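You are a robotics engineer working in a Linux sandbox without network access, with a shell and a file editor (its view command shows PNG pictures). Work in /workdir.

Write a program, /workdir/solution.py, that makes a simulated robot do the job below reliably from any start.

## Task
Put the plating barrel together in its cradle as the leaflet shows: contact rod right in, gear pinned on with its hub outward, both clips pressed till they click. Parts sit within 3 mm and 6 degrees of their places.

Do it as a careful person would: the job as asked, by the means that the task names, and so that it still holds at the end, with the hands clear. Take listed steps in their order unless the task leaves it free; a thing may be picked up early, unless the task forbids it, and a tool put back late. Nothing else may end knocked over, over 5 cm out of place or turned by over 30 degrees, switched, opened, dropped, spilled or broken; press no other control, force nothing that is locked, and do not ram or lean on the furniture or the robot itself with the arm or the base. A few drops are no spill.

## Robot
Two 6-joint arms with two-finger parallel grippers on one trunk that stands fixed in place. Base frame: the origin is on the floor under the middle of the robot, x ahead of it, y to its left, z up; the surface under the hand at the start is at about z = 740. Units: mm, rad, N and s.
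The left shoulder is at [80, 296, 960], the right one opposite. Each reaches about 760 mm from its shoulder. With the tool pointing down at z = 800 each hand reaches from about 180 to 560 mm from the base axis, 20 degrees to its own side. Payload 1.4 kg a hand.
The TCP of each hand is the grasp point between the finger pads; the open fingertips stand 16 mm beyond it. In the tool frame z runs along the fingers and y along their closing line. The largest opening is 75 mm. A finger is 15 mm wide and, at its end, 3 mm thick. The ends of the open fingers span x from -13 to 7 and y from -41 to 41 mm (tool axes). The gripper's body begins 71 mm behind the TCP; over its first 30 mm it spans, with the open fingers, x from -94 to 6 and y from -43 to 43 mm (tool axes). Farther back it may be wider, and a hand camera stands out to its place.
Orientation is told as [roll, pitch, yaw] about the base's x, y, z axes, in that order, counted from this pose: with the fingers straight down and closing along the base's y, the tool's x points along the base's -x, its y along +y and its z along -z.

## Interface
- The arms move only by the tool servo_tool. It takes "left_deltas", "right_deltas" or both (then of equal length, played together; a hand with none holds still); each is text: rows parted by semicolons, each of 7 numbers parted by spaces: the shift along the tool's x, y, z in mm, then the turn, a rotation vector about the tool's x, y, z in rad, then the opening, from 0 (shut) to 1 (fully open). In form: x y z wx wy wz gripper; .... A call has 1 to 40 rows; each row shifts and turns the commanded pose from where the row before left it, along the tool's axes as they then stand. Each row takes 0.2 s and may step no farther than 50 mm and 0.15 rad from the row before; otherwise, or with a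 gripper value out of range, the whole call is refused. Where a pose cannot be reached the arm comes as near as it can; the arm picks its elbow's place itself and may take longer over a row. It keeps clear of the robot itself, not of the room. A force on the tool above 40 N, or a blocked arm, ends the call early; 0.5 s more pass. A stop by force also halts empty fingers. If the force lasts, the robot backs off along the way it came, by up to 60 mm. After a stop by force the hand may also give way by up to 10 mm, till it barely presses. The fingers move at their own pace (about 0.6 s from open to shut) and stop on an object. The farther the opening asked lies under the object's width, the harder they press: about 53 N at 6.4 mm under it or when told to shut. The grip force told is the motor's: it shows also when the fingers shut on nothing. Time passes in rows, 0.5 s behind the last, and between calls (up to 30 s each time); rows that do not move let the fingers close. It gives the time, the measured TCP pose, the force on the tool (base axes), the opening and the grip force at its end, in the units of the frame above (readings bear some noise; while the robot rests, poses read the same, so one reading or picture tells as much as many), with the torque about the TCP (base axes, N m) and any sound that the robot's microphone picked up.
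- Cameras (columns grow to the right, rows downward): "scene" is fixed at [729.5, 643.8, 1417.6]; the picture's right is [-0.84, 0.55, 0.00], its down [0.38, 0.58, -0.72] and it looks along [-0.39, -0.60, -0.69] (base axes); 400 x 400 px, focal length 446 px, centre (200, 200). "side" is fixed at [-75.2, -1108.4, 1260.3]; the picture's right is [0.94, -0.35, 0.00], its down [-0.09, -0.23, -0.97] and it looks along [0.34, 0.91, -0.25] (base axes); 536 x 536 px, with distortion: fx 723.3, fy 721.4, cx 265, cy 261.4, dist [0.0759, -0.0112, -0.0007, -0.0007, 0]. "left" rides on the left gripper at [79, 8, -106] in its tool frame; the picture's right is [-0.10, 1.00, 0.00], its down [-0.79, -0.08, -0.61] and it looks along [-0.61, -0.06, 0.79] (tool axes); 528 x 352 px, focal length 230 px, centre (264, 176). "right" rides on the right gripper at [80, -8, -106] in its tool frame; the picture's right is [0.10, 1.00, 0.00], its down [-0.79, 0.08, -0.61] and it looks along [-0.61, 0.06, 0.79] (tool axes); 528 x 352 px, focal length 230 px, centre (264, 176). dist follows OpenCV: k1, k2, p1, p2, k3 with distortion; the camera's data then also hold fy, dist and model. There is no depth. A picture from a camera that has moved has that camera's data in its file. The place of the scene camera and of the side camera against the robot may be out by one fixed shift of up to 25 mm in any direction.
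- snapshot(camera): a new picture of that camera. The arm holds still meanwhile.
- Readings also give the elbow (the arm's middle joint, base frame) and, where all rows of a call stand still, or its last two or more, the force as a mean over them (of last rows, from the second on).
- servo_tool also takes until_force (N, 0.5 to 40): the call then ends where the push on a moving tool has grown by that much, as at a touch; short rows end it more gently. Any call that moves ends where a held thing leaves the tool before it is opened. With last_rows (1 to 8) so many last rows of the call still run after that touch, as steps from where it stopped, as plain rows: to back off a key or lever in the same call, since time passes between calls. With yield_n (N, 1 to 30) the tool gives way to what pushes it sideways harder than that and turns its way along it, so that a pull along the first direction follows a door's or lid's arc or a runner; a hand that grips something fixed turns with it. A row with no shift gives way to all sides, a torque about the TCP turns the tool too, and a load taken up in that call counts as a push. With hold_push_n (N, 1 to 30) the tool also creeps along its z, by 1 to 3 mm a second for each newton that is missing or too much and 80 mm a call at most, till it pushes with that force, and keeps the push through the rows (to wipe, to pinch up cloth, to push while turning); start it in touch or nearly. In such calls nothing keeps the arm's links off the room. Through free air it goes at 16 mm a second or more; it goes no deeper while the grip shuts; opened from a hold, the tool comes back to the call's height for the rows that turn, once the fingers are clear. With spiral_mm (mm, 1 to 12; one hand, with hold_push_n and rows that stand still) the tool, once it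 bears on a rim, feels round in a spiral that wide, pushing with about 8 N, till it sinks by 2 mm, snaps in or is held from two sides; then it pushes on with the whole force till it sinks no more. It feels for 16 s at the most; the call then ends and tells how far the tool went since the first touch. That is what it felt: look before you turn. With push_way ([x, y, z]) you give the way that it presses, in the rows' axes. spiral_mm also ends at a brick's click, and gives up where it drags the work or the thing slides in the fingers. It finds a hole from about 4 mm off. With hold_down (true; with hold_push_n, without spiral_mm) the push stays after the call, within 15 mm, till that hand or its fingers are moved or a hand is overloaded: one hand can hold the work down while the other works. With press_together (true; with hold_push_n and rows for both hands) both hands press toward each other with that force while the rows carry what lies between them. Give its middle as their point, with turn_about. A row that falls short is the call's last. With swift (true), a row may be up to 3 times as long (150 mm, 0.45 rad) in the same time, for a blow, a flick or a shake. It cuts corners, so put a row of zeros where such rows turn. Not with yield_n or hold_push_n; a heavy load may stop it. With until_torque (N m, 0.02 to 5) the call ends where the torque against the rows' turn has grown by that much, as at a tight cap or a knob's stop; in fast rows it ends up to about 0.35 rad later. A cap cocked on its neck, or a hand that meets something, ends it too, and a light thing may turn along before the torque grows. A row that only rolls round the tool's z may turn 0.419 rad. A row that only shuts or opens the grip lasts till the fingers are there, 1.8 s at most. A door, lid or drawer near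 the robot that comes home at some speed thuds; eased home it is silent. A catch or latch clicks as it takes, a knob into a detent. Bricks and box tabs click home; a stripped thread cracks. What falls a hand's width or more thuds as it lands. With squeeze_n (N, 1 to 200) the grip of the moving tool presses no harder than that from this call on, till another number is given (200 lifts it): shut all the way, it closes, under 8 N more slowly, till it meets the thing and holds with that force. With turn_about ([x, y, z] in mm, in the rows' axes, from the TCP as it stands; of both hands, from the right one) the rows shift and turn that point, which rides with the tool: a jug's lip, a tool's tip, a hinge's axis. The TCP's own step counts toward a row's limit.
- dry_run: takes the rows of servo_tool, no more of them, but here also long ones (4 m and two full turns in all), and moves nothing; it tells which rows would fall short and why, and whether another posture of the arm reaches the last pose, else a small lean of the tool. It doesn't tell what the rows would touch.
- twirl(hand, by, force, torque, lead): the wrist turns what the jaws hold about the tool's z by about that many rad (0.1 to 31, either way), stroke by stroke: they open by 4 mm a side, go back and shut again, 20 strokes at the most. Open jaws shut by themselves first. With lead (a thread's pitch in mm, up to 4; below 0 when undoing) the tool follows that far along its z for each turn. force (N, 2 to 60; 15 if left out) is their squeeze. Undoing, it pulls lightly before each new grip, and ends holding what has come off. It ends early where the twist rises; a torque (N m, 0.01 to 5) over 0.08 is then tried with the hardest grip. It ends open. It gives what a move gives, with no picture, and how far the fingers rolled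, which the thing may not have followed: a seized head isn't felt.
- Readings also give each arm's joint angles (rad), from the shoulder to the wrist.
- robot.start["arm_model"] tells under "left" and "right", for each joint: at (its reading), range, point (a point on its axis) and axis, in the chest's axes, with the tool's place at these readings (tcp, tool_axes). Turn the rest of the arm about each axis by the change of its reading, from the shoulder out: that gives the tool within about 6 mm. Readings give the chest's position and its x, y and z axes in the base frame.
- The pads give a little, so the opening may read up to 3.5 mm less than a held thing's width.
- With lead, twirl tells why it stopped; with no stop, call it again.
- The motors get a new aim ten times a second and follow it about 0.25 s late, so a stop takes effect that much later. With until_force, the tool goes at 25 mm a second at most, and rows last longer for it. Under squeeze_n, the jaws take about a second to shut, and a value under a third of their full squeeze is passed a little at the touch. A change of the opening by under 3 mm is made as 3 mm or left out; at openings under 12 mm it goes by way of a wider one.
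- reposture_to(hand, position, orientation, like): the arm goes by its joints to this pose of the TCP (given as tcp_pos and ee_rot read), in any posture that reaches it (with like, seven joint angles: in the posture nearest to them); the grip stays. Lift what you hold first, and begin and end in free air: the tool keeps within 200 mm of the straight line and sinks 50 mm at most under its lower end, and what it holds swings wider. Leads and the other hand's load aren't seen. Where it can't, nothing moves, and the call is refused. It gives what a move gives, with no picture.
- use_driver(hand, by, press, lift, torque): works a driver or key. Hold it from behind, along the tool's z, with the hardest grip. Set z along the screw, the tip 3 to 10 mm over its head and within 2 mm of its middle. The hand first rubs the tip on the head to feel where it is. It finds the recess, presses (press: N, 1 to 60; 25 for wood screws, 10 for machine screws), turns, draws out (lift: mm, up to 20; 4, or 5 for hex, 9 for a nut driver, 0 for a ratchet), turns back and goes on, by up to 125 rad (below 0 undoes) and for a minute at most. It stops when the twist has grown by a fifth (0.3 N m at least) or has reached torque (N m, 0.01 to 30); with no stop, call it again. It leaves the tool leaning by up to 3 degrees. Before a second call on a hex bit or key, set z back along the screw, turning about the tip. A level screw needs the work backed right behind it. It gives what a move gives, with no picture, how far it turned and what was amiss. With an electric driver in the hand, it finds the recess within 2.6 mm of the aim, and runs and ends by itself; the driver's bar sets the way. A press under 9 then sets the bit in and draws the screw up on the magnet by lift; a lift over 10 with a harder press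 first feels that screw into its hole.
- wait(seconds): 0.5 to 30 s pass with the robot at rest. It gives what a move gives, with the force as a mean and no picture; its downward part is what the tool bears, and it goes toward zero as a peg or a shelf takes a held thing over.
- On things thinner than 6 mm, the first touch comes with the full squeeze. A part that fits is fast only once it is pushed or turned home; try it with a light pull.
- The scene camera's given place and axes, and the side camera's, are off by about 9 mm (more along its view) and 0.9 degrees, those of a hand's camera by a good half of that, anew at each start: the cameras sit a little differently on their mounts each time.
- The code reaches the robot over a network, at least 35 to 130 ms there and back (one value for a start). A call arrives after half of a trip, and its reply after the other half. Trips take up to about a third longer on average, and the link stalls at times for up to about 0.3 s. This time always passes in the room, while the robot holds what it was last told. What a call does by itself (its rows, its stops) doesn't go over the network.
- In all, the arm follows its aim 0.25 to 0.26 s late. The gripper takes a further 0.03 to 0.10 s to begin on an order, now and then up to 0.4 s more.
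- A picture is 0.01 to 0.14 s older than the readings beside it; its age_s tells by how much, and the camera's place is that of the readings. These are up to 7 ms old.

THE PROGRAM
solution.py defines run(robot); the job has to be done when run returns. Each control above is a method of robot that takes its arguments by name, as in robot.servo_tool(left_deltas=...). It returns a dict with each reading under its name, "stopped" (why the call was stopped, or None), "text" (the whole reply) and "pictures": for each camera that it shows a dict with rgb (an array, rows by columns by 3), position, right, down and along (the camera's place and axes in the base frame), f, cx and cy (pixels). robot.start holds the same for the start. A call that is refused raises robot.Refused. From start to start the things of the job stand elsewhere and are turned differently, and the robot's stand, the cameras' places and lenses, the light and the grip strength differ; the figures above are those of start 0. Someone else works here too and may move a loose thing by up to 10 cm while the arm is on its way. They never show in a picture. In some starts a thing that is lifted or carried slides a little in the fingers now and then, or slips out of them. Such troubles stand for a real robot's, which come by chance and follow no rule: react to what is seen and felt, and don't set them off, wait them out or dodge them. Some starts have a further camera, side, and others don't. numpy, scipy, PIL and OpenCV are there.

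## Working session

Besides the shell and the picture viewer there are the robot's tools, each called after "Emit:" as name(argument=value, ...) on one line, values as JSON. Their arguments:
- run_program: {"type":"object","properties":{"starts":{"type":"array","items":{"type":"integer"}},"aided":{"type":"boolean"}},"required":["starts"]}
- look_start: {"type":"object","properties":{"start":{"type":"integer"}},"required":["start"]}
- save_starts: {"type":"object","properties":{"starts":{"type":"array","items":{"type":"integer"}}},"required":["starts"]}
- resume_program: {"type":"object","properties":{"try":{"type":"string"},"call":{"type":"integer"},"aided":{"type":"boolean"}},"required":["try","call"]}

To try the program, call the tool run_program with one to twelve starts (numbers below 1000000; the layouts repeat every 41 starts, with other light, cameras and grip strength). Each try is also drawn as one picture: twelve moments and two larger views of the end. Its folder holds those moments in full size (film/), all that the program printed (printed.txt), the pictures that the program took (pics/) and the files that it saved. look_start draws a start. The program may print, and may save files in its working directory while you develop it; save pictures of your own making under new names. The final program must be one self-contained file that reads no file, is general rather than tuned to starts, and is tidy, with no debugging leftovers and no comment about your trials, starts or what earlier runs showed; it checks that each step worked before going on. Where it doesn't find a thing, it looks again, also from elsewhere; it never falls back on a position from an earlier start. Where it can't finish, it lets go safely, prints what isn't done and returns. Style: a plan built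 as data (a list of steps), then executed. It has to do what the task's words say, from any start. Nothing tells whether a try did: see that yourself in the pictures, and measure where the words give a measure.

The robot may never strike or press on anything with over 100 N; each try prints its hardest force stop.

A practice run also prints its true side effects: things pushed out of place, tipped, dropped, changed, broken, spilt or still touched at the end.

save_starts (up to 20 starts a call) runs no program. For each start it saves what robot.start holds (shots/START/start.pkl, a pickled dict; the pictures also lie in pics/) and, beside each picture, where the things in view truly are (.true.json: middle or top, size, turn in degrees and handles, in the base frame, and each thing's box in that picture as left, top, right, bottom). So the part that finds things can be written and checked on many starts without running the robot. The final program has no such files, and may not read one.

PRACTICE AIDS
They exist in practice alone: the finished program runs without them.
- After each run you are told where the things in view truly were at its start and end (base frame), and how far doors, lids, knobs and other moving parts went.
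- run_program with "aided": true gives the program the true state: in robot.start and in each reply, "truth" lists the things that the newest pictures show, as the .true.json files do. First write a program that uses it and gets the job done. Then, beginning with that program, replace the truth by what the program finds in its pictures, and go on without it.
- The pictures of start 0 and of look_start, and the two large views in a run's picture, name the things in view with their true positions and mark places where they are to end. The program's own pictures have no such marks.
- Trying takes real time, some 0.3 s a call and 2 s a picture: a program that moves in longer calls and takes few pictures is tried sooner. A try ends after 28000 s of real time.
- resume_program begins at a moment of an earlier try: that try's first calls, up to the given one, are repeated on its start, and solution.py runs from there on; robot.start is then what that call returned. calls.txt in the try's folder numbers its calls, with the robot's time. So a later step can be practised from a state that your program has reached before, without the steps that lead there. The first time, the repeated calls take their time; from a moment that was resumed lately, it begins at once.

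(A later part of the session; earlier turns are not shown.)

```bash
cd /workdir && cat src/a_geometry.py src/b_vision.py src/c_arms.py
```

```text
import itertools
from dataclasses import dataclass

import cv2
import numpy as np
from scipy.optimize import least_squares
from scipy.spatial import ConvexHull
from scipy.spatial.transform import Rotation

HANDS = ("left", "right")
DEG = np.pi / 180
EX, EY, EZ = np.eye(3)


# ---------------------------------------------------------------- geometry

def unit(v):
    v = np.asarray(v, float)
    return v / (np.linalg.norm(v, axis=-1, keepdims=True) + 1e-12)


def shift(x, y=None, z=None):
    p = np.asarray(x, float) if y is None else np.stack(np.broadcast_arrays(x, y, z), -1)
    M = np.tile(np.eye(4), p.shape[:-1] + (1, 1))
    M[..., :3, 3] = p
    return M


def spin(axis, angle):
    """The turn about axis 0, 1 or 2; like most helpers here it also takes whole arrays."""
    M = np.tile(np.eye(4), np.shape(angle) + (1, 1))
    i, j = (axis + 1) % 3, (axis + 2) % 3
    M[..., i, i] = M[..., j, j] = np.cos(angle)
    M[..., j, i] = np.sin(angle)
    M[..., i, j] = -M[..., j, i]
    return M


def frame(axes, origin):
    M = shift(origin)
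    M[..., :3, :3] = Rotation.from_matrix(axes).as_matrix()
    return M


def twist(x):
    x = np.asarray(x, float)
    M = shift(x[..., :3])
    M[..., :3, :3] = Rotation.from_rotvec(x[..., 3:]).as_matrix()
    return M


def untwist(M):
    return np.concatenate([M[..., :3, 3], Rotation.from_matrix(M[..., :3, :3]).as_rotvec()], -1)


def inv(M):
    out = np.zeros_like(M)
    out[..., :3, :3] = np.swapaxes(M[..., :3, :3], -1, -2)
    out[..., :3, 3:] = -out[..., :3, :3] @ M[..., :3, 3:]
    out[..., 3, 3] = 1
    return out


def put(M, points):
    return np.asarray(points, float) @ np.swapaxes(M[..., :3, :3], -1, -2) + (
        M[..., None, :3, 3] if M.ndim > 2 else M[:3, 3])


def gap(A, B):
    """Distance and angle between two poses."""
    chord = np.linalg.norm(A[..., :3, :3] - B[..., :3, :3], axis=(-1, -2))
    return np.linalg.norm(A[..., :3, 3] - B[..., :3, 3], axis=-1), 2 * np.arcsin(np.minimum(1, chord / np.sqrt(8)))


def between(A, B, steps):
    return A @ twist(np.outer(np.arange(1, steps + 1) / steps, untwist(inv(A) @ B)))


def combos(*values):
    return [np.ravel(g) for g in np.meshgrid(*values, indexing="ij")]


def circle(centre, axis, radius, n):
    axis = unit(axis)
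    u = unit(np.cross(axis, EZ if abs(axis[2]) < 0.9 else EX))
    t = np.arange(n) * 2 * np.pi / n
    return centre + radius * (np.outer(np.cos(t), u) + np.outer(np.sin(t), np.cross(axis, u)))


def corners(x, y, z):
    return np.array(list(itertools.product(x, y, z)), float)


def faces(points):
    planes = ConvexHull(points).equations
    return planes[np.unique(np.round(planes, 3), axis=0, return_index=True)[1]]


def bound(points):
    """The middle and the radius of a ball around the points."""
    middle = (points.min(0) + points.max(0)) / 2
    return np.r_[middle, np.linalg.norm(points - middle, axis=1).max()]


def sure(*deviations):
    return np.diag(1 / np.array(deviations, float) ** 2)


def turned(information, M):
    """What is known of a pose in an outer frame, told in the frame M."""
    R = np.kron(np.eye(2), M[:3, :3])
    R[:3, 3:] = np.cross(M[:3, 3], M[:3, :3].T).T
    return R.T @ information @ R


def chained(*informations):
    """What is known of a pose that suffers from all of these errors."""
    return np.linalg.inv(sum(np.linalg.inv(each + sure(99, 99, 99, 1, 1, 1)) for each in informations))


def about(point, M):
    """The move M, carried out about a point."""
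    return shift(point) @ M @ shift(-np.asarray(point, float))


def spread_out(points, n):
    """n of the points, far from each other."""
    chosen, far = [], np.linalg.norm(points - points.mean(0), axis=1)
    for _ in range(n):
        chosen.append(points[far.argmax()])
        near = np.linalg.norm(points - chosen[-1], axis=1)
        far = near if len(chosen) == 1 else np.minimum(far, near)
    return np.array(chosen)


HERE = np.eye(4)
DOWN = spin(1, np.pi)
EXACT = sure(*[0.01] * 3, *[0.0001] * 3)


# ---------------------------------------------------------------- arm kinematics
# A posture: the shoulder's yaw, three pitches (shoulder, elbow, wrist), the wrist's side swing and its roll.

LOW = np.array([-2.55, -1.536, -1.536, -3.107, -1.536, -2.06])
HIGH = np.array([2.55, 2.059, 1.483, -0.035, 1.536, 2.06])
LINKS = shift([(0, 0, 0), (20, 0, 0), (0, 0, 264), (245, 0, 60), (0, 0, -74), (0, 0, 0)])
AXES = (2, 1, 1, 1, 0, 2)
FLANGE = DOWN @ shift(44, 0, 166.3)


def chain(base, posture):
    """The frames of the six joints and of the tool."""
    frames = [base]
    for k in range(6):
        frames.append(frames[-1] @ LINKS[k] @ spin(AXES[k], posture[..., k]))
    return frames[1:] + [frames[-1] @ FLANGE]


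def solve(base, tool):
    """The posture for a tool pose, and by how many radians it stays inside the joints' ranges."""
    wrist = inv(base) @ tool @ inv(FLANGE)
    x, y, z = np.moveaxis(wrist[..., :3, 3], -1, 0)
    yaw = np.arctan2(y, x)
    R = spin(2, -yaw) @ wrist
    pitch = np.arctan2(R[..., 0, 2], R[..., 2, 2])
    swing = -np.arcsin(np.clip(R[..., 1, 2], -1, 1))
    roll = np.arctan2(R[..., 1, 0], R[..., 1, 1])
    out, up = np.hypot(x, y) - 20 + 74 * np.sin(pitch), z + 74 * np.cos(pitch)
    upper, fore = 264, np.hypot(245, 60)
    cosine = (out ** 2 + up ** 2 - upper ** 2 - fore ** 2) / (2 * upper * fore)
    bend = np.arccos(np.clip(cosine, -1, 1))
    shoulder = np.arctan2(out, up) - np.arctan2(fore * np.sin(bend), upper + fore * np.cos(bend))
    elbow = bend - np.arctan2(245, 60)
    posture = np.stack([yaw, shoulder, elbow, pitch - shoulder - elbow, swing, roll], -1)
    room = np.minimum(posture - LOW, HIGH - posture).min(-1)
    return posture, np.minimum(room, 0.6 * (bend - 0.22))


def read_pose(reply, hand):
    return frame(Rotation.from_euler("xyz", reply[hand + "_ee_rot"]).as_matrix(), reply[hand + "_tcp_pos"]) @ DOWN
# ---------------------------------------------------------------- shapes, and fitting them to pictures

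class Shape:
    """A thing as convex solids, with points along the edges that a camera can see."""

    def __init__(self, step):
        self.step = step
        self.points, self.tangents, self.weights = np.zeros((0, 3)), np.zeros((0, 3)), np.zeros(0)
        self.hulls, self.solids, self.rounds, self.bounds = [], [], [], np.zeros((0, 4))

    def add(self, points, tangents, weight):
        self.points = np.vstack([self.points, points])
        self.tangents = np.vstack([self.tangents, unit(tangents)])
        self.weights = np.r_[self.weights, np.full(len(points), weight)]

    def path(self, points, weight=1.0, shut=False):
        points = np.array(points, float)
        for a, b in zip(points, np.roll(points, -1, 0) if shut else points[1:]):
            length = np.linalg.norm(b - a)
            n = max(1, round((length - 2) / self.step))
            along = 0.5 + ((np.arange(n) + 0.5) / n - 0.5) * max(0, 1 - 2 / length)
            self.add(a + np.outer(along, b - a), np.tile(b - a, (n, 1)), weight)

    def ring(self, centre, axis, radius, weight=1.0):
        points = circle(np.array(centre, float), axis, radius, max(8, round(6.3 * radius / self.step)))
        self.add(points, np.cross(axis, points - centre), weight)

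    def solid(self, points):
        points = np.array(points, float)
        self.hulls.append(points)
        self.solids.append(faces(points))
        self.bounds = np.vstack([self.bounds, bound(points)])

    def prism(self, near, far, weight=1.0):
        self.solid(np.vstack([near, far]))
        if weight:
            self.path(near, weight, True)
            self.path(far, weight, True)
            for edge in zip(near, far):
                self.path(edge, weight)

    def box(self, x, y, z, weight=1.0):
        base = [(x[0], y[0]), (x[1], y[0]), (x[1], y[1]), (x[0], y[1])]
        self.prism([(*p, z[0]) for p in base], [(*p, z[1]) for p in base], weight)

    def soft_box(self, x, y, z, radius, weight=1.0):
        """A box with rounded edges, of which only the outline is trusted."""
        inner = corners(*[(low + radius, high - radius) for low, high in (x, y, z)])
        self.solid((inner[:, None] + radius * unit(corners(*[(-1, 0, 1)] * 3))).reshape(-1, 3))
        self.rounds += [(a, b, (radius, radius), weight * 25 / np.linalg.norm(a - b))
                        for a, b in itertools.combinations(inner, 2) if (a != b).sum() == 1]

    def round(self, a, b, radii, rims=(1, 1), weight=1.0):
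        a, b = np.array(a, float), np.array(b, float)
        self.solid(np.vstack([circle(a, b - a, radii[0], 16), circle(b, b - a, radii[1], 16)]))
        for centre, radius, rim in zip((a, b), radii, rims):
            if rim:
                self.ring(centre, b - a, radius, rim)
        if weight:
            self.rounds.append((a, b, radii, weight))

    def edges(self, eye):
        """The sharp edges, and the outlines of the round solids as seen from there."""
        points, tangents, weights = [self.points], [self.tangents], [self.weights]
        for a, b, (ra, rb), weight in self.rounds:
            axis = unit(b - a)
            toward = eye - a - axis * ((eye - a) @ axis)
            lean = min(0.99, (ra + rb) / 2 / (np.linalg.norm(toward) + 1e-9))
            n = max(2, round(np.linalg.norm(b - a) / self.step))
            for sign in (1, -1):
                out = lean * unit(toward) + sign * np.sqrt(1 - lean ** 2) * np.cross(axis, unit(toward))
                side = b + rb * out - a - ra * out
                points.append(a + ra * out + np.outer((np.arange(n) + 0.5) / n, side))
                tangents.append(np.tile(unit(side), (n, 1)))
                weights.append(np.full(n, weight))
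        return np.vstack(points), np.vstack(tangents), np.concatenate(weights)

    def hides(self, eye, points, grow=-0.15):
        hidden = np.zeros(len(points), bool)
        if not (len(points) and self.solids):
            return hidden
        target = bound(points)
        line, middles = target[:3] - eye, self.bounds[:, :3] - eye
        along = np.clip(middles @ line / (line @ line), 0, 1)
        near = np.linalg.norm(middles - np.outer(along, line), axis=1) < self.bounds[:, 3] + target[3] + 2 * abs(grow)
        for planes in itertools.compress(self.solids, near):
            slope = (points - eye) @ planes[:, :3].T
            at = (grow - planes[:, :3] @ eye - planes[:, 3]) / np.where(np.abs(slope) < 1e-9, 1e-9, slope)
            hidden |= np.where(slope < 0, at, 0).max(1) < np.where(slope >= 0, at, 1).min(1).clip(max=1)
        return hidden


class Lens:
    """What a hand camera would see. A view takes a shape into the camera's frame."""

    def __init__(self, data):
        self.focal = data["f"]
        self.centre = np.array([data["cx"], data["cy"]]) - 0.5
        self.size = np.array(data["rgb"].shape[1::-1])

    def project(self, points):
        return points[..., :2] / np.maximum(points[..., 2:], 1) * self.focal + self.centre

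    def rays(self, pixels):
        return np.c_[(pixels - self.centre) / self.focal, np.ones(len(pixels))]

    def open_to(self, points, covers):
        """Which points lie in the picture, clear of the covers: (shape, view, growth) each."""
        pixels = self.project(points)
        seen = (points[:, 2] > 15) & (pixels > 2).all(1) & (pixels < self.size - 3).all(1)
        for shape, view, grow in covers:
            back = inv(view)
            seen[seen] = ~shape.hides(back[:3, 3], put(back, points[seen]), grow)
        return seen

    def outline(self, shape, view, covers=()):
        """The edge points in sight, with their pixels, their normals in the picture and their weights."""
        points, tangents, weights = shape.edges(inv(view)[:3, 3])
        seen = self.open_to(put(view, points), [(shape, view, -0.15), *covers])
        points, pixels = points[seen], self.project(put(view, points[seen]))
        run = self.project(put(view, points + tangents[seen])) - pixels
        spacing = np.minimum(1, np.linalg.norm(run, axis=1) * shape.step / 3)
        return points, pixels, unit(run[:, ::-1] * [-1, 1]), weights[seen] * spacing

    def slopes(self, view, points, normals):
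        """How far edge points move along their normals as the shape shifts and turns in its own frame."""
        at = put(view, points)
        push = (self.focal / at[:, 2:] * np.c_[normals, -(normals * at[:, :2]).sum(1) / at[:, 2]]) @ view[:3, :3]
        return np.c_[push, np.cross(points, push)]


TINTS = {"red": lambda warm, sun: (warm > 0.3) & (warm > 1.6 * sun + 0.45),
         "yellow": lambda warm, sun: (sun > 0.3) & (sun > 1.3 * warm + 0.15),
         "green": lambda warm, sun: (warm < -0.18) & (sun > -0.07),
         "blue": lambda warm, sun: (warm < -0.1) & (sun < -0.1) & (warm + sun < -0.33),
         "grey": lambda warm, sun: (warm < 0.08) & (sun < 0.02),
         "cream": lambda warm, sun: (np.abs(warm) < 0.075) & (np.abs(sun - 0.02) < 0.09) & (sun > warm - 0.065)}


class Picture(Lens):
    GAMMA = 2.4

    def __init__(self, data):
        super().__init__(data)
        self.rgb = data["rgb"].astype(np.float32)
        self.linear = cv2.GaussianBlur((self.rgb / 255 + 0.05) ** self.GAMMA, (0, 0), 0.6)
        red, green, blue = np.log(cv2.GaussianBlur(self.rgb, (0, 0), 0.7) + 8).transpose(2, 0, 1)
        self.chroma = np.dstack([red - green, green - blue])
        self.maps = {}

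    def tinted(self, tint, cast):
        """Where the picture has this tint; cast is the chroma that this camera gives the drum's cream."""
        if tint not in self.maps:
            warm, sun = (self.chroma - cast).transpose(2, 0, 1)
            self.maps[tint] = TINTS[tint](warm, sun)
        return self.maps[tint]

    def at(self, image, pixels):
        column, row = np.moveaxis(np.clip(np.round(pixels).astype(int), 0, self.size - 1), -1, 0)
        return image[row, column]

    def edge_maps(self, spread):
        """For eight directions: how much of such an edge lies near each pixel."""
        if spread not in self.maps:
            smooth = cv2.GaussianBlur(self.rgb, (0, 0), 0.85)
            gain = 0.25 / np.sqrt(20 + smooth.mean(2, keepdims=True))
            gx, gy = cv2.Sobel(smooth, -1, 1, 0) * gain, cv2.Sobel(smooth, -1, 0, 1) * gain
            xx, xy, yy = (gx * gx).sum(2), (gx * gy).sum(2), (gy * gy).sum(2)
            disc = cv2.getStructuringElement(cv2.MORPH_ELLIPSE, (2 * int(spread) + 1,) * 2)
            maps = []
            for angle in np.arange(8) * np.pi / 8:
                c, s = float(np.cos(angle)), float(np.sin(angle))
                power = c * c * xx + 2 * c * s * xy + s * s * yy
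                edge = (power / (xx + yy + 1e-6)) ** 6 * power / (power + 3)
                maps.append(cv2.GaussianBlur(cv2.dilate(edge, disc), (0, 0), 0.6 * spread))
            self.maps[spread] = (255 * np.array(maps)).round().astype(np.uint8)
        return self.maps[spread]

    def agreement(self, pixels, normals, weights, spread):
        """How well each of many placings of an outline lies on the picture's edges."""
        direction = np.round(np.arctan2(normals[:, 1], normals[:, 0]) * 8 / np.pi).astype(int) % 8
        at = np.round(pixels).astype(int)
        inside = ((at >= 0) & (at < self.size)).all(-1)
        found = self.edge_maps(spread)[direction, at[..., 1] * inside, at[..., 0] * inside]
        return np.where(inside, found, 25).astype(np.float32) @ weights / (255 * weights.sum())

    def crossings(self, pixels, normals, reach):
        """The steps in colour along each normal: where they lie and how clear they are."""
        along = np.arange(-reach - 1, reach + 1.01, 0.5)
        lines = pixels[:, None] + along[:, None] * normals[:, None]
        beside = (normals[:, ::-1] * [1, -1])[:, None]
        light = sum(cv2.remap(self.linear, (lines + k * beside).astype(np.float32), None, cv2.INTER_LINEAR,
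                              borderMode=cv2.BORDER_REPLICATE) for k in (-1, 0, 1)) / 3
        step = np.linalg.norm(light[:, 2:] - light[:, :-2], axis=2)
        a, b, c = step[:, :-2], step[:, 1:-1], step[:, 2:]
        peak = (b > a) & (b >= c)
        shown = 255 * light ** (1 / self.GAMMA)
        height = peak * 0.6 * np.linalg.norm(shown[:, 4:] - shown[:, :-4], axis=2) / np.sqrt(8 + shown[:, 2:-2].mean(2))
        clear = height ** 2 / (height ** 2 + 1) * np.minimum(1, height / (0.5 * height.max(1, keepdims=True) + 1e-9))
        return along[2:-2] + 0.25 * peak * (a - c) / np.minimum(a - 2 * b + c, -1e-9), clear

    def search(self, shape, view, moves, covers=(), spread=1.5, keep=3):
        """The views that suit best among those made by these moves in the camera's frame."""
        points, _, normals, weights = self.outline(shape, view, covers)
        if len(points) < 6:
            return []
        few = slice(None, None, 1 + len(points) // 160)
        points = put(view, points[few]).astype(np.float32)
        marks = np.concatenate([self.agreement(self.project(put(some, points)), normals[few], weights[few], spread)
                                for some in np.array_split(moves, 1 + len(moves) // 2000)])
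        middles = self.project(put(moves, points.mean(0)[None])[:, 0])
        found = []
        for _ in range(keep):
            best = marks.argmax()
            found.append(moves[best] @ view)
            marks[np.abs(middles - middles[best]).max(1) < 2 * spread] = -1
        return found


class Fit:
    """A shape's view, fitted to the edges in a picture (or in a list of pictures that share it)."""

    SWELL = 0.3    # by so many pixels blur may swell a shape, which then seems nearer than it is

    def __init__(self, shape, pictures, covers, guess, expected, prior, blurs):
        self.pose, self.information, self.quality, self.amount = guess, np.zeros((6, 6)), 0.0, 0.0
        pictures = pictures if isinstance(pictures, list) else [pictures]
        for blur in blurs:
            points, pixels, normals, weights = pictures[0].outline(shape, self.pose, covers)
            if len(points) < 6:
                self.quality = 0.0
                return
            found = [picture.crossings(pixels, normals, max(2.5, np.ceil(2 * blur))) for picture in pictures]
            places, clear = map(np.concatenate, zip(*found))
            slopes = np.tile(pictures[0].slopes(self.pose, points, normals), (len(pictures), 1))
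            weights = np.tile(weights, len(pictures))
            off, move, rows = untwist(inv(expected) @ self.pose), np.zeros(6), np.arange(len(weights))
            ray = np.r_[unit(points.mean(0) - inv(self.pose)[:3, 3]), 0, 0, 0]
            haze = np.outer(ray, ray) * self.SWELL ** 2 * weights.sum() / (weights @ (slopes @ ray) ** 2 + 1e-9)
            for _ in range(3):
                match = clear / (1 + ((places - (slopes @ move)[:, None]) / blur) ** 2) ** 2
                best = match.argmax(1)
                trust = weights * match[rows, best] / (0.25 + blur ** 2 / 2)
                pulls = slopes.T * trust
                pulls = np.linalg.solve(np.eye(6) + pulls @ slopes @ haze, pulls)
                self.information = pulls @ slopes
                move = np.linalg.solve(self.information + prior, pulls @ places[rows, best] - prior @ off)
            self.pose = self.pose @ twist(move)
            self.amount = weights.sum()
            self.quality = weights @ match[rows, best] / self.amount
# ---------------------------------------------------------------- the arms' bodies and their errors

def finger_points():
    """Points on one finger (y counts outward from its pad), each with the room it is given."""
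    rows = []
    for z, back, thick, room in ((18, -8, 2.4, 0), (12, -13, 3.3, 0), (5, -19, 4.4, 0.5), (-3, -27, 5.5, 1),
                                 (-12, -35, 6.7, 1.5), (-22, -43, 11, 2.5), (-32, -53, 15.5, 3.5),
                                 (-44, -66, 21, 5), (-56, -84, 25, 6)):
        xs = np.linspace(6, back, 2 + int((6 - back) / (10 + 2 * room)))
        rows += [(x + 1.4, y, z - 1.8, room) for x in xs for y in (room, thick)]
    return np.array(rows)


FINGER = finger_points()
PALM = np.array([(x, y, -84, 19) for x in (-80, -56, -32, -8) for y in (-29, 0, 29)]
                + [(x, y, z, 6.6) for x in (-91, 3) for y in (-40, 0, 40) for z in (-71, -98)]
                + [(-44, 0, z, 36) for z in (-115, -140, -170, -195)] + [(-82, 0, -108, 17)]
                + [(87, y, -117, 20) for y in (-7, 7)] + [(x, 0, -119, 15.5) for x in (8, 32, 56)], float)
LIMBS = {1: [(0, 0, z, 55) for z in (110, 160, 210, 264)],
         2: [(x, 0, 60, 48) for x in (0, 50, 100, 150, 200, 245)],
         3: [(0, 0, -30, 48), (62, 0, -74, 46)]}


def hand_balls(width):
    return np.vstack([PALM] + [FINGER * [1, s, 1, 1] + [0, s * width / 2, 0, 0] for s in (1, -1)])


def gravity_loads(base, posture):
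    """About how far the arm's own weight bends each joint, or takes up its play, from -1 to 1."""
    frames = chain(base, posture)
    torques = np.zeros(np.shape(posture))
    for link, middle, weight in ((1, (0, 0, 150), 12), (2, (130, 0, 50), 10), (3, (20, 0, -60), 7), (5, (0, 0, -60), 8)):
        at = frames[link][..., :3, :3] @ np.array(middle, float) + frames[link][..., :3, 3]
        for k in range(1, link + 1):
            moment = np.cross(at - frames[k][..., :3, 3], [0, 0, -weight])
            torques[..., k] += (moment * frames[k][..., :3, AXES[k]]).sum(-1) / 1000
    return np.tanh(torques / [1, 20, 12, 0.3, 0.2, 1])


class Arm:
    """One arm: what it reads, what it was told, and where that truly puts its tool."""

    DOUBT = np.array([5, 3, 3, 0.005, 0.012, 0.003] + [0.04] * 6 + [1e-5, 0.02, 0.02, 0.005, 0.006, 1e-5])

    def __init__(self, hand, start):
        self.hand = hand
        self.side = 1 if hand == "left" else -1
        axis = np.add(start["chest position"], start["arm_model"][hand]["point"][0])
        self.base = shift(axis[0], axis[1], start["chest position"][2])
        self.errors = np.zeros(18)
        self.mount = nominal_mount(self.side)
        self.cast = np.array([0.03, 0.15])
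        self.opening = 75.0
        self.thing = self.held = self.gripped = None
        self.way_out = None
        self.read(start)
        self.forget_command()
        self.park = np.array([0.45 * self.side, -0.35, -0.1, -0.95, 0, 0])

    def read(self, reply):
        self.posture = solve(self.base, read_pose(reply, self.hand))[0]
        self.width = reply[self.hand + "_gripper_width"]
        self.force = np.array(reply.get(self.hand + "_mean force", reply[self.hand + "_force"]))

    def forget_command(self):
        """told is the pose last commanded, aimed the posture meant by it, and trim the allowance for the joints' lag."""
        self.told, self.aimed, self.trim = chain(self.base, self.posture)[-1], self.posture, np.zeros(6)

    @property
    def load(self):
        """Balls that fill what the hand holds, in the tool's frame."""
        if self.thing:
            return np.c_[put(self.held, self.thing.kind.balls[:, :3]), self.thing.kind.balls[:, 3]]

    def frames(self, posture, errors=None):
        """The true frames; the errors are those of the stand, of the joints' zeros and of the joints' give."""
        e = self.errors if errors is None else errors
        return chain(self.base @ twist(e[:6]), posture + e[6:12] + e[12:] * gravity_loads(self.base, posture))

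    def tool(self):
        return self.frames(self.posture)[-1]

    def reach(self, tool):
        """The readings at which the tool truly has this pose, and their room to the joints' ends."""
        e = self.errors
        true, room = solve(self.base @ twist(e[:6]), tool)
        posture = true - e[6:12]
        posture = posture - e[12:] * gravity_loads(self.base, posture)
        return posture, np.minimum(room, np.minimum(posture - LOW, HIGH - posture).min(-1))

    def balls(self, posture, width, load=None):
        """Balls that fill the arm, the hand and its load: middles and radii."""
        frames = self.frames(posture)
        groups = [(frames[k], np.array(rows, float)) for k, rows in LIMBS.items()]
        groups.append((frames[-1], np.vstack([hand_balls(width)] + ([] if load is None else [load]))))
        return (np.concatenate([put(M, rows[:, :3]) for M, rows in groups], -2),
                np.concatenate([rows[:, 3] for _, rows in groups]))


def clearance(middles, radii, obstacles, enough=60.0):
    """The least distance of each set of balls from obstacles: (shape, pose, growth) each."""
    if middles.size > 300000:
        pieces = [np.array_split(each, 2) for each in (middles, np.broadcast_to(radii, middles.shape[:-1]))]
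        return np.concatenate([clearance(*piece, obstacles, enough) for piece in zip(*pieces)])
    points, radii = middles.reshape(-1, 3), np.broadcast_to(radii, middles.shape[:-1]).ravel()
    least = np.full(len(points), enough)
    for shape, pose, grow in obstacles:
        ball = bound(np.vstack(shape.hulls))
        near = np.flatnonzero(np.linalg.norm(points - put(pose, ball[:3]), axis=1) - radii < ball[3] + enough)
        local = put(inv(pose), points[near]).T
        distance = np.min([(planes[:, :3] @ local + planes[:, 3:]).max(0) for planes in shape.solids], 0)
        least[near] = np.minimum(least[near], distance - radii[near] - grow)
    return least.reshape(middles.shape[:-1]).min(-1)
```

```bash
cd /workdir && cat src/d_shapes.py src/d_things.py src/e_motion.py
```

```text
# ---------------------------------------------------------------- the shapes of the hand and of the parts

def gripper_shape(side, width):
    """The fingers' edges as the hand's own camera sees them, and the solids that block its sight."""
    shape = Shape(2.5)

    def on(finger, points):
        points = np.array(points, float) * [1, finger, 1] + [0, finger * width / 2, 0]
        return put(twist([1.4, 0, -1.8, 0.0073, -0.0037, 0]), points) * [1, side, 1]

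    for finger in (-1, 1):
        shape.path(on(finger, [(5.1, 2.4, 15.8), (6, 6.7, -12), (6.2, 20.1, -44.5)]))
        shape.path(on(finger, [(0, 0.4, 18), (-7.9, 0.6, 18.4), (-19.3, 0.4, 4.9), (-50.2, 2.4, -29.7)]))
        waist = list(corners((6, -34.5), (0.3, 6.7), (-12,)))
        shape.solid(on(finger, waist + list(corners((6, -8), (0, 2.4), (18,)))))
        shape.solid(on(finger, waist + [(6, 25, -53), (-60, 2, -40)] + list(corners((6, -80), (3, 24), (-61,)))))
    shape.solid(on(1, corners((6.4, -45), (-36, 25), (-61.5, -74))))
    shape.solid(corners((0.7, -87), (-45, 45), (-70, -100)))
    shape.solid(corners((-8, -80), (-36, 36), (-100, -260)))
    for finger, line in ((-1, [(3.7, 26.2, -53.3), (6.1, 24, -60.2)]), (-1, [(3, 24.3, -60.8), (-40, 24.3, -60.7)]),
                         (1, [(4.5, 23.3, -52), (4.1, 23.5, -67)]), (1, [(-3.3, 24.6, -68.1), (-38.7, 24.6, -68.2)]),
                         (1, [(6.3, -30, -63.1), (6.5, -11, -63.3)]), (1, [(2.4, -36.1, -63.7), (1.8, -35.7, -70.4)])):
        shape.path(on(finger, line))
    shape.path(on(1, [(-1.7, -20.3 - width / 2, -69.1), (-1.5, 0.7 - width / 2, -69.4)]))
    return shape


def nominal_mount(side):
    right, along = np.array([-0.0973 * side, 0.9953, 0]), np.array([-0.609, -0.0595 * side, 0.791])
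    return frame(np.c_[right, np.cross(along, right), along], (79.5, 7.7 * side, -106.4))


def drum_shape():
    """Origin on the axis, in the middle of the body; the bush points along y."""
    shape = Shape(4.0)
    section = [(-23.1, -40), (23.1, -40), (46.2, 0), (25, 36.7), (25, 52), (-25, 52), (-25, 36.7), (-46.2, 0)]
    for s in (-1, 1):
        flank = [(21, -40), (23.1, -40), (46.2, 0), (25, 36.7), (21, 36.7)]
        shape.solid([(s * x, y, z) for x, z in flank for y in (-73, 73)])
        shape.solid([(x, s * y, z) for x, z in section if z < 50 for y in (65, 73)])
        shape.box((s * 21, s * 25), (-73, 73), (30, 52), 0)
        shape.box((-25, 25), (s * 65, s * 73), (30, 52), 0)
    shape.box((-23, 23), (-73, 73), (-40, -37), 0)
    ends = [np.array([(x, y, z) for x, z in section]) for y in (-73, 73)]
    for end in ends:
        shape.path(end, shut=True)
    for k, edge in enumerate(zip(*ends)):
        shape.path(edge, 0.3 if k in (3, 6) else 1)
    shape.path([(-21, -65, 52), (21, -65, 52), (21, 65, 52), (-21, 65, 52)], shut=True)
    shape.step = 2.5
    shape.round((0, 73, 0), (0, 95, 0), (11, 11))
    shape.ring((0, 95, 0), EY, 3.5)
    shape.round((0, -73, 0), (0, -85, 0), (11, 11), (0, 0.5), 0.5)
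    shape.box((-6, 6), (-119, -85), (-6, 6))
    shape.ring((0, -111.5, 6), EZ, 2.5)
    shape.box((-48, 48), (-84, 84), (-68, -42), 0)
    for y in (-1, 1):
        shape.box((-30, 30), (y * 74, y * 84), (-45, -26), 0)
        for x in (-1, 1):
            shape.box((x * 24, x * 46), (y * 40, y * 64), (-45, -16), 0)
    return shape


def baffle_shape():
    """Origin in the middle of the hole."""
    shape = Shape(3.0)
    shape.box((-20.2, 20.2), (-1.7, 1.7), (-40.4, 40.4))
    for y in (-1.7, 1.7):
        shape.ring((0, y, 0), EY, 6.45)
    return shape


def rod_shape():
    """Origin where the shaft leaves the head; the head points along y."""
    shape = Shape(3.0)
    shape.round((0, 0, 0), (0, -131, 0), (3, 3), (0.5, 0), 0.7)
    shape.round((0, -131, 0), (0, -137, 0), (3, 1.2), (0, 1))
    shape.soft_box((-9, 9), (0, 30), (-9, 9), 2.2, 2)
    return shape


def gear_shape():
    """Origin in the middle of the flat face; the hub points along z."""
    shape = Shape(2.0)
    shape.round((0, 0, 0), (0, 0, 7.9), (28, 28), (0, 0), 0)
    shape.round((0, 0, 8), (0, 0, 18), (13, 13), (0.5, 1))
    for z in (0, 18):
        shape.path([(-6.4, -6.4, z), (6.4, -6.4, z), (6.4, 6.4, z), (-6.4, 6.4, z)], 2, True)
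    for z, weight in ((8, 0.5), (0, 0.25)):
        tooth = [(25, -1.9, z), (29, -0.87, z), (29, 0.87, z), (25, 1.9, z)]
        shape.path(put(spin(2, np.arange(28) * np.pi / 14), tooth).reshape(-1, 3), weight, True)
    return shape


def pin_shape():
    """Origin where the shank leaves the head; the head points along z."""
    shape = Shape(1.5)
    shape.round((0, 0, 0), (0, 0, 19), (6.4, 6.4))
    shape.round((0, 0, 0), (0, 0, -19.3), (1.6, 1.6), (0, 0), 0.9)
    shape.round((0, 0, -19.3), (0, 0, -22.3), (1.6, 0.6), (0, 0.5), 0.9)
    return shape


RIBS = (-54.5, -35.5, 35.5, 54.5)


def door_shape():
    """Origin in the middle of the plate's underside."""
    shape = Shape(4.0)
    shape.box((-24.8, 24.8), (-72.6, 72.6), (0.3, 4.2))
    shape.box((-5.7, 5.7), (-15.9, 15.9), (4.2, 19.5), 0.5)
    shape.box((-20, 20), (-64, 64), (-6, 0.3), 0.3)
    for y in RIBS:
        shape.box((-21.9, 21.9), (y - 1.4, y + 1.4), (4.2, 6.2), 0.8)
    return shape


def clip_shape():
    """Origin in the middle of the bridge's underside."""
    shape = Shape(2.0)
    shape.box((-28.6, 28.6), (-6.9, 6.9), (0, 3.8))
    shape.box((-7.9, 7.9), (-6.8, 6.8), (3.8, 17.4))
    leg = [(28.7, 0), (28.7, -13.4), (27.1, -13.4), (25.3, -9.9), (25.3, 0)]
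    for s in (-1, 1):
        shape.prism(*([(s * x, y, z) for x, z in leg] for y in (-6.9, 6.9)))
    return shape


def blocks(*boxes):
    shape = Shape(4.0)
    for box in boxes:
        shape.box(*box, 0)
    return shape


def leaflet_shape():
    """Origin on the table, in the middle of the lower edge; the board leans back along x."""
    shape = Shape(8.0)
    face = [(0, -210, 2), (0, 210, 2), (185, 210, 265), (185, -210, 265)]
    shape.path(face, shut=True)
    shape.solid(face + list(corners((0, 200), (-210, 210), (0,))) + [(200, y, 265) for y in (-210, 210)])
    return shape


# ---------------------------------------------------------------- the parts and the plan

TABLE = 740.0
LIFT = 42.0
DRUM, LEAFLET = drum_shape(), leaflet_shape()
JIG = blocks(((84, 116), (-216, -184), (-68, -41)), ((-74, 74), (-13, 13), (-68, -60)))  # pin stand, cradle's lugs
PAD_SPOTS = ((-2, 4), (-1, 8), (2, 11), (-3, 11), (3, 13.5), (-3, 13.5), (6, 15.5))


@dataclass(eq=False)
class Pinch:
    """A way to take a part between the pads, told in the part's frame."""

    point: tuple
    closing: np.ndarray
    way: np.ndarray        # where the fingers point when the hand is upright
    width: float
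    leans: tuple = (12,)   # the best leans of the hand toward its camera's side, in degrees
    cost: float = 0.0
    short: float = 0.0     # how far before the seat the fingers have to let go; infinite if it won't do for seating


class Kind:
    """A kind of part.

    paint: for each tint, the solids that show it; it is sought by the first. turns: the turns that leave it as it is.
    rests: how it can lie on the table, the usual way first. holder: what it stands in when it rests that way.
    twins: moves after which it looks much the same, but isn't.
    tip: the point that enters first. heel: (point, opening) where fingertips can push it home.
    plain: whether the camera of the hand that holds it shows well enough how it stands to the drum.
    """

    def __init__(self, name, shape, paint, turns, rests, pinches, tip, heel, holder=None, twins=(), plain=True):
        self.name, self.shape, self.tints, self.turns, self.rests = name, shape, list(paint), turns, rests
        self.tip, self.heel, self.holder, self.twins, self.plain = np.array(tip, float), heel, holder, twins, plain
        draw = np.random.default_rng(0).dirichlet
        inside = [draw([0.6 / len(hull) ** 0.5] * len(hull), 300) @ hull for hull in shape.hulls]
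        self.size = np.ptp(np.vstack(shape.hulls), axis=0).max()
        self.middle = (np.vstack(shape.hulls).min(0) + np.vstack(shape.hulls).max(0)) / 2
        marks = [spread_out(np.vstack([0.85 * inside[k] + 0.15 * shape.hulls[k].mean(0) for k in solids]), 30 // len(paint))
                 for solids in paint.values()]
        self.marks, self.anchor = np.vstack(marks), marks[0].mean(0)
        self.balls = np.c_[spread_out(np.vstack(shape.hulls + inside), 40), np.full(40, 2.0)]
        rows = []
        for pinch, sign, lean, (x, z) in itertools.product(pinches, (1, -1), range(-84, 85, 6), PAD_SPOTS):
            upright = frame(np.c_[np.cross(sign * pinch.closing, pinch.way), sign * pinch.closing, pinch.way], pinch.point)
            leaning = min(1.5, *(abs(lean - best) / 25 + 0.3 * rank for rank, best in enumerate(pinch.leans)))
            rows.append((upright @ spin(1, -lean * DEG) @ shift(-x, 0, -z), pinch.width, pinch.short,
                         pinch.cost + leaning + z / 10 + abs(x - lean / 12) / 30 + (z > 15)))
        grips, widths, shorts, costs = map(np.array, zip(*rows))
        near, free = [(shape, HERE, 0)] + [(holder, HERE, 2)] * bool(holder), np.zeros(len(grips), bool)
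        for width in set(widths):
            balls = hand_balls(width + 1.5)
            balls = np.vstack([balls] + [balls[balls[:, 2] > 0] - [0, 0, back, 0] for back in (2, 4)])
            free[widths == width] = clearance(put(grips[widths == width], balls[:, :3]), balls[:, 3], near, 1.0) > 0.1
        self.grips, self.widths, self.shorts, self.costs = grips[free], widths[free], shorts[free], costs[free]


def turns_about(axis, n):
    return spin(axis, np.arange(n) * 2 * np.pi / n)


BAFFLE = Kind(
    "baffle", baffle_shape(), {"blue": [0]}, turns_about(2, 2),
    rests=[shift(0, 0, 45.5), shift(0, 0, 2) @ spin(0, 90 * DEG)],
    pinches=[Pinch((0, 0, 33), EY, -EZ, 3.5), Pinch((0, 0, 33), EY, -EZ, 3.5, (36,), cost=0.6, short=16),
             Pinch((0, 0, 35), EX, -EZ, 41, cost=0.9, short=24)],
    tip=(0, 0, -40.4), heel=((0, 0, 40.4), 0), plain=False,
    holder=blocks(((-27, 27), (3, 16), (-45.5, -17)), ((-27, 27), (-16, -3), (-45.5, -17))))
ROD = Kind(
    "contact rod", rod_shape(), {"yellow": [0], "grey": [2]}, turns_about(1, 4),
    rests=[shift(0, 0, 15), shift(0, 0, 9) @ spin(0, 3 * DEG)],
    pinches=[Pinch((0, 16, 1.5), EX, -EZ, 18, (30,))] + [
        Pinch((0, -20, 0), roll[:3, 0], -roll[:3, 2], 6, (24,), cost=0.8, short=42)
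        for roll in spin(1, np.array([-36, -26, -14, 14, 26, 36]) * DEG)],
    tip=(0, -137, 0), heel=((0, 30, 0), 0), plain=False,
    holder=blocks(((-13, 13), (-113, 27), (-15, -9)), ((-13, 13), (-96, -86), (-9, -3))))
GEAR = Kind(
    "gear", gear_shape(), {"yellow": [0, 1]}, turns_about(2, 4),
    rests=[HERE, shift(0, 0, 18) @ spin(0, np.pi)],
    pinches=[Pinch((0, 0, 14), turn[:3, 0], -EZ, 26, (40, -33)) for turn in turns_about(2, 24)[:12]],
    tip=(0, 0, 0), heel=((0, 0, 18), 16), twins=turns_about(2, 28)[1:7])
PIN = Kind(
    "pin", pin_shape(), {"green": [0]}, turns_about(2, 24),
    rests=[shift(0, 0, 6.4) @ spin(1, 90 * DEG)],
    pinches=[Pinch((0, 0, 11), EY, EX, 13, (33,)), Pinch((0, 0, -1.6), EZ, EX, 41.3, cost=0.5, short=np.inf)] + [
        Pinch((0, 0, 10), spin(0, skew * DEG)[:3, 1], EX, width, cost=cost, short=np.inf)
        for skew, width, cost in ((20, 19, 0.6), (-20, 19, 0.6), (40, 23, 0.9), (-40, 23, 0.9))] + [
        Pinch((0, 0, -1), spin(0, skew * DEG)[:3, 1], EX, 42, cost=1.2, short=np.inf) for skew in (68, -68)],
    tip=(0, 0, -22.3), heel=((0, 0, 19), 0), twins=[about((0, 0, 9.5), spin(0, np.pi))])
DOOR = Kind(
    "door", door_shape(), {"cream": [0], "red": [3, 4, 5, 6]}, turns_about(2, 2),
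    rests=[shift(0, 0, 6), shift(0, 0, 16.5) @ spin(1, 140 * DEG)],
    pinches=[Pinch((0, 0, 13), EX, -EZ, 12), Pinch((0, 0, 13), EY, -EZ, 32, cost=0.4)] + [
        Pinch((0, y, 2), EX, -EZ, 50, cost=0.8, short=np.inf) for y in (-48, 48)],
    tip=(0, 0, -6), heel=((0, 0, 20), 0), plain=False)
CLIP = Kind(
    "clip", clip_shape(), {"red": [0, 1, 2, 3]}, turns_about(2, 2),
    rests=[shift(0, 0, 13.4), shift(0, 0, 7) @ spin(0, 90 * DEG), shift(0, 0, 17.5) @ spin(0, np.pi)],
    pinches=[Pinch((0, 0, 11), EX, -EZ, 16), Pinch((0, 0, 16.5), EY, -EZ, 14, cost=0.6)],
    tip=(0, 0, -13.4), heel=((0, 0, 17.5), 0))
KINDS = (GEAR, BAFFLE, DOOR, ROD, PIN, CLIP)


@dataclass(eq=False)
class Step:
    """One part to be put in. Seat and way are told in the drum's frame, depths back from the seat."""

    name: str
    kind: Kind
    seat: np.ndarray
    way: np.ndarray
    entry: float           # the depth at which the tip meets the mouth
    play: float            # how far apart the tries lie when the hand feels for the mouth
    force: float           # the push that it gets at the seat
    view: tuple = None     # from where its depth is seen best, to either side
    throat: float = 5.0    # how far behind the mouth it is surely guided
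    askew: float = 0.0     # the turn with which it passes the mouth more easily
    ajar: tuple = ()       # moves from the seat to where it may come to rest beside it
    clicks: bool = False   # it is home when it is heard to click


PLAN = [
    Step("baffle into its slot", BAFFLE, shift(0, 0, 3.5), -EZ, 88.9, 2.4, 4, (0, 0.6, 0.8), throat=18, askew=28 * DEG),
    Step("contact rod right in", ROD, shift(0, 96, 0), -EY, 136, 2.8, 9, (0.6, 0.1, 0.8)),
    Step("gear onto the shaft, hub outward", GEAR, shift(0, -85, 0) @ spin(0, 90 * DEG), EY, 34, 1.4, 7, (0.5, 0.35, 0.8)),
    Step("pin through the shaft", PIN, shift(0, -111.5, 6), -EZ, 22.3, 2.4, 4, (0.65, 0.45, 0.6)),
    Step("door onto the collar", DOOR, shift(0, 0, 52), -EZ, 6, 1.5, 5, (0.75, 0.2, 0.6),
         ajar=[turn @ twist(move) @ turn for turn in DOOR.turns for move in (
             (0, 4, 3, 0.044, 0, 0), (0, 7, 3, 0.044, 0, 0), (3.5, 0, 3, 0, -0.13, 0), (3.5, 4, 6, 0, 0, 0), (3.5, -4, 6, 0, 0, 0))]),
    Step("clip at the gear's end", CLIP, shift(0, -45, 57), -EZ, 12.4, 1.4, 23, clicks=True),
    Step("clip at the rod's end", CLIP, shift(0, 45, 57), -EZ, 12.4, 1.4, 23, clicks=True),
]


@dataclass(eq=False)
class Thing:
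    """One part in the room, as it was last seen."""

    kind: Kind
    pose: np.ndarray = None
    trust: float = 0.0
    state: str = "loose"   # or "held", or "placed"
    sight: object = None
    moved: bool = False
    upset: bool = False    # it may no longer rest in the usual way
    detours: int = 0
    shunned: np.ndarray = 0.0    # counts against the grips that have been tried on it
    lift: float = LIFT     # the height from which it is approached, and to which it is lifted

    @property
    def middle(self):
        return put(self.pose, self.kind.middle)


# ---------------------------------------------------------------- moving

class Trouble(Exception):
    """A move or a step did not come off."""


TROUBLES = (Trouble, ValueError, IndexError)    # the last two arise where a search leaves nothing to choose from


def ease(n):
    """Fractions of a way, for n rows that start and end softly."""
    t = np.arange(1, n + 1) / n
    return t * t * (3 - 2 * t)


def thread(stations, fractions):
    """Postures along a way of straight pieces in joint space."""
    stations = np.array(stations)
    lengths = np.linalg.norm(np.diff(stations, axis=0) * [3, 3, 2.5, 1.5, 1.3, 1], axis=1) + 1e-9
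    ends = np.r_[0, np.cumsum(lengths)]
    return np.stack([np.interp(fractions * ends[-1], ends, column) for column in stations.T], -1)


class Mover:
    """Moves the arms between the obstacles that are known."""

    def __init__(self, robot):
        self.robot = robot
        self.arms = {hand: Arm(hand, robot.start) for hand in HANDS}
        self.random = np.random.default_rng(0)
        self.things = [Thing(step.kind) for step in PLAN]
        self.fixtures = {"robot": (blocks(((-70, 175), (-440, 440), (790, 850)), ((-110, 10), (-60, 60), (790, 1700))), HERE)}
        self.clicked = False

    def other(self, arm):
        return self.arms["right" if arm.hand == "left" else "left"]

    def obstacles(self, but=()):
        fixed = [(shape, pose, 0) for name, (shape, pose) in self.fixtures.items() if name not in but]
        return fixed + [(thing.kind.shape, thing.pose, 3 * (thing.state == "loose")) for thing in self.things
                        if thing.pose is not None and thing.state != "held" and thing not in but]

    def room(self, arm, postures, width, load=None, but=(), alone=False):
        """How far the arm stays from everything. Only the fingers and their load may come down to the table."""
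        middles, radii = arm.balls(postures, width, load)
        least = clearance(middles, radii, self.obstacles(but))
        if "table" not in but:
            least = np.minimum(least, (middles[..., 2] - radii - TABLE - 8 * (radii > 6.5)).min(-1))
        if not alone:
            other = self.other(arm)
            centres, sizes = other.balls(other.posture, other.opening, other.load)
            for k in np.flatnonzero((sizes > 15) | (np.arange(len(sizes)) % 9 == 0)):
                distance = np.linalg.norm(middles - centres[k], axis=-1) - radii
                least = np.minimum(least, distance.min(-1) - max(sizes[k], 20))
        return least

    def send(self, arm, poses):
        """Command these poses of the tool, one a row."""
        for first in range(0, len(poses), 40):
            some = poses[first:first + 40]
            rows = np.c_[untwist(inv(np.concatenate([[arm.told], some[:-1]])) @ some), np.full(len(some), arm.opening / 75)]
            text = ";".join(" ".join(f"{value:.6f}" for value in row) for row in rows)
            try:
                reply = self.robot.servo_tool(**{arm.hand + "_deltas": text})
            except self.robot.Refused as refusal:
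                raise Trouble(f"the {arm.hand} arm refused a move ({refusal})") from refusal
            for each in self.arms.values():
                each.read(reply)
            arm.told = some[-1]
            self.clicked |= any(word in str(reply.get("heard")) for word in ("snap", "click"))
            if reply["stopped"] or "out of reach" in reply["text"]:
                arm.forget_command()
                raise Trouble(f"the {arm.hand} arm stopped short ({reply['stopped'] or 'out of reach'})")
            if arm.thing and arm.width < min(5, arm.gripped / 2):
                arm.forget_command()
                raise Trouble(f"the {arm.thing.kind.name} slipped out of the fingers")

    def follow(self, arm, postures, rest=2):
        poses = shift(arm.trim[:3]) @ chain(arm.base, postures)[-1] @ twist(arm.trim * [0, 0, 0, 1, 1, 1])
        before = np.concatenate([[arm.told], poses[:-1]])
        far, turn = gap(before, poses)
        pieces = np.ceil(np.maximum(far / 44, turn / 0.135) + 1e-9).astype(int)
        self.send(arm, np.concatenate([*map(between, before, poses, pieces)] + [poses[-1:]] * rest))
        arm.aimed = postures[-1]

    def glide(self, arm, tool, pace=10.0, rest=1):
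        """Take the tool straight to a pose, by about pace mm a row."""
        start = arm.frames(arm.aimed)[-1]
        far, turn = gap(start, tool)
        way = start @ twist(np.outer(ease(2 + int(max(far, turn * 250) / pace)), untwist(inv(start) @ tool)))
        postures, reach = arm.reach(way)
        if reach[-1] < 0.012 or reach.min() < 0:
            raise Trouble(f"the {arm.hand} arm cannot reach there")
        self.follow(arm, postures, rest)

    def miss(self, arm, tool, point, free=np.zeros(3), give=np.inf):
        """What the readings miss of a pose at a point of the tool, but for so much give along a free direction."""
        miss = put(tool, point) - put(arm.tool(), point)
        return miss - free * np.clip(miss @ free, -give, give)

    def correct(self, arm, tool, point, miss, slack=0.0):
        """Trim the command by a miss at a point of the tool; the first millimetres of slack are left as they are."""
        now = arm.tool()
        miss = unit(miss) * max(0, np.linalg.norm(miss) - slack)
        turn = untwist(inv(now) @ tool)[3:] * (0 if slack else 0.4)
        limits = np.array([9, 9, 9, 0.04, 0.04, 0.04])
        arm.trim = np.clip(arm.trim + np.r_[0.7 * miss - now[:3, :3] @ np.cross(turn, point), turn], -limits, limits)

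    def aim(self, arm, tool, point, tries, *free):
        """Glide to a pose and work off the joints' lag."""
        self.glide(arm, tool)
        for _ in range(tries):
            miss = self.miss(arm, tool, point, *free)
            if np.linalg.norm(miss) < 0.75:
                break
            self.correct(arm, tool, point, miss)
            self.glide(arm, tool, rest=0)

    def route(self, arm, goal, margin):
        """A way to a posture that keeps the margin wherever its two ends allow."""
        def room(postures):
            return self.room(arm, postures, max(arm.opening, arm.width), arm.load)

        ends = np.array([arm.posture, goal])
        tools = arm.frames(ends)[-1]
        at_ends = np.minimum(room(ends), margin) - 2
        lifted = []
        for end, tool in zip(ends, tools):
            postures, reach = arm.reach(shift(0, 0, np.arange(0, 200, 30)) @ tool)
            lifted.append([end] + [p for p, r in zip(postures[1:], reach[1:]) if r > 0.05])
        for attempt in range(400):
            if attempt < 7:
                via = [some[min(attempt, len(some) - 1)] for some in lifted]
            else:
                first, last = (some[self.random.integers(len(some))] for some in lifted)
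                high = [p + self.random.normal(size=6) * min(0.5, 0.004 * attempt) for p in (first, last)]
                for posture, tuck in zip(high, self.random.uniform(0, min(1, attempt / 60), 2)):
                    posture[1:4] += tuck * (np.array([-0.2, 0.0, -0.8]) - posture[1:4])
                via = [first, *np.clip(high, LOW + 0.08, HIGH - 0.08), last]
            way = [ends[0], *via, goal]
            postures = thread(way, np.linspace(0, 1, 70))
            distance, turn = gap(arm.frames(postures)[-1][:, None], tools)
            allowed = (at_ends + 0.12 * np.maximum(distance, 100 * turn)).min(1).clip(max=margin)
            allowed = np.minimum(allowed, allowed * (1 if attempt < 200 else 0.6))
            if (postures[:, 2] > -1.25).all() and (room(postures) >= allowed - 0.5).all():
                return way
        raise Trouble(f"no free way for the {arm.hand} arm")

    def travel(self, arm, goal, margin=22.0):
        way = self.route(arm, goal, margin)
        poses = chain(arm.base, thread(way, np.linspace(0, 1, 41)))[-1]
        far, turn = gap(poses[:-1], poses[1:])
        arm.trim = np.zeros(6)
        self.follow(arm, thread(way, ease(3 + int(np.maximum(far / 32, turn / 0.11).sum()))))
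        far, turn = gap(arm.told, chain(arm.base, arm.posture)[-1])
        if far > 14 or turn > 0.09:
            arm.forget_command()
            self.follow(arm, goal[None])

    def park(self, arm):
        if np.abs(arm.posture - arm.park).max() > 0.1:
            self.travel(arm, arm.park)

    def grip(self, arm, opening):
        arm.opening = float(np.clip(opening, 0, 75))
        self.send(arm, np.array([arm.told] * 2))
```

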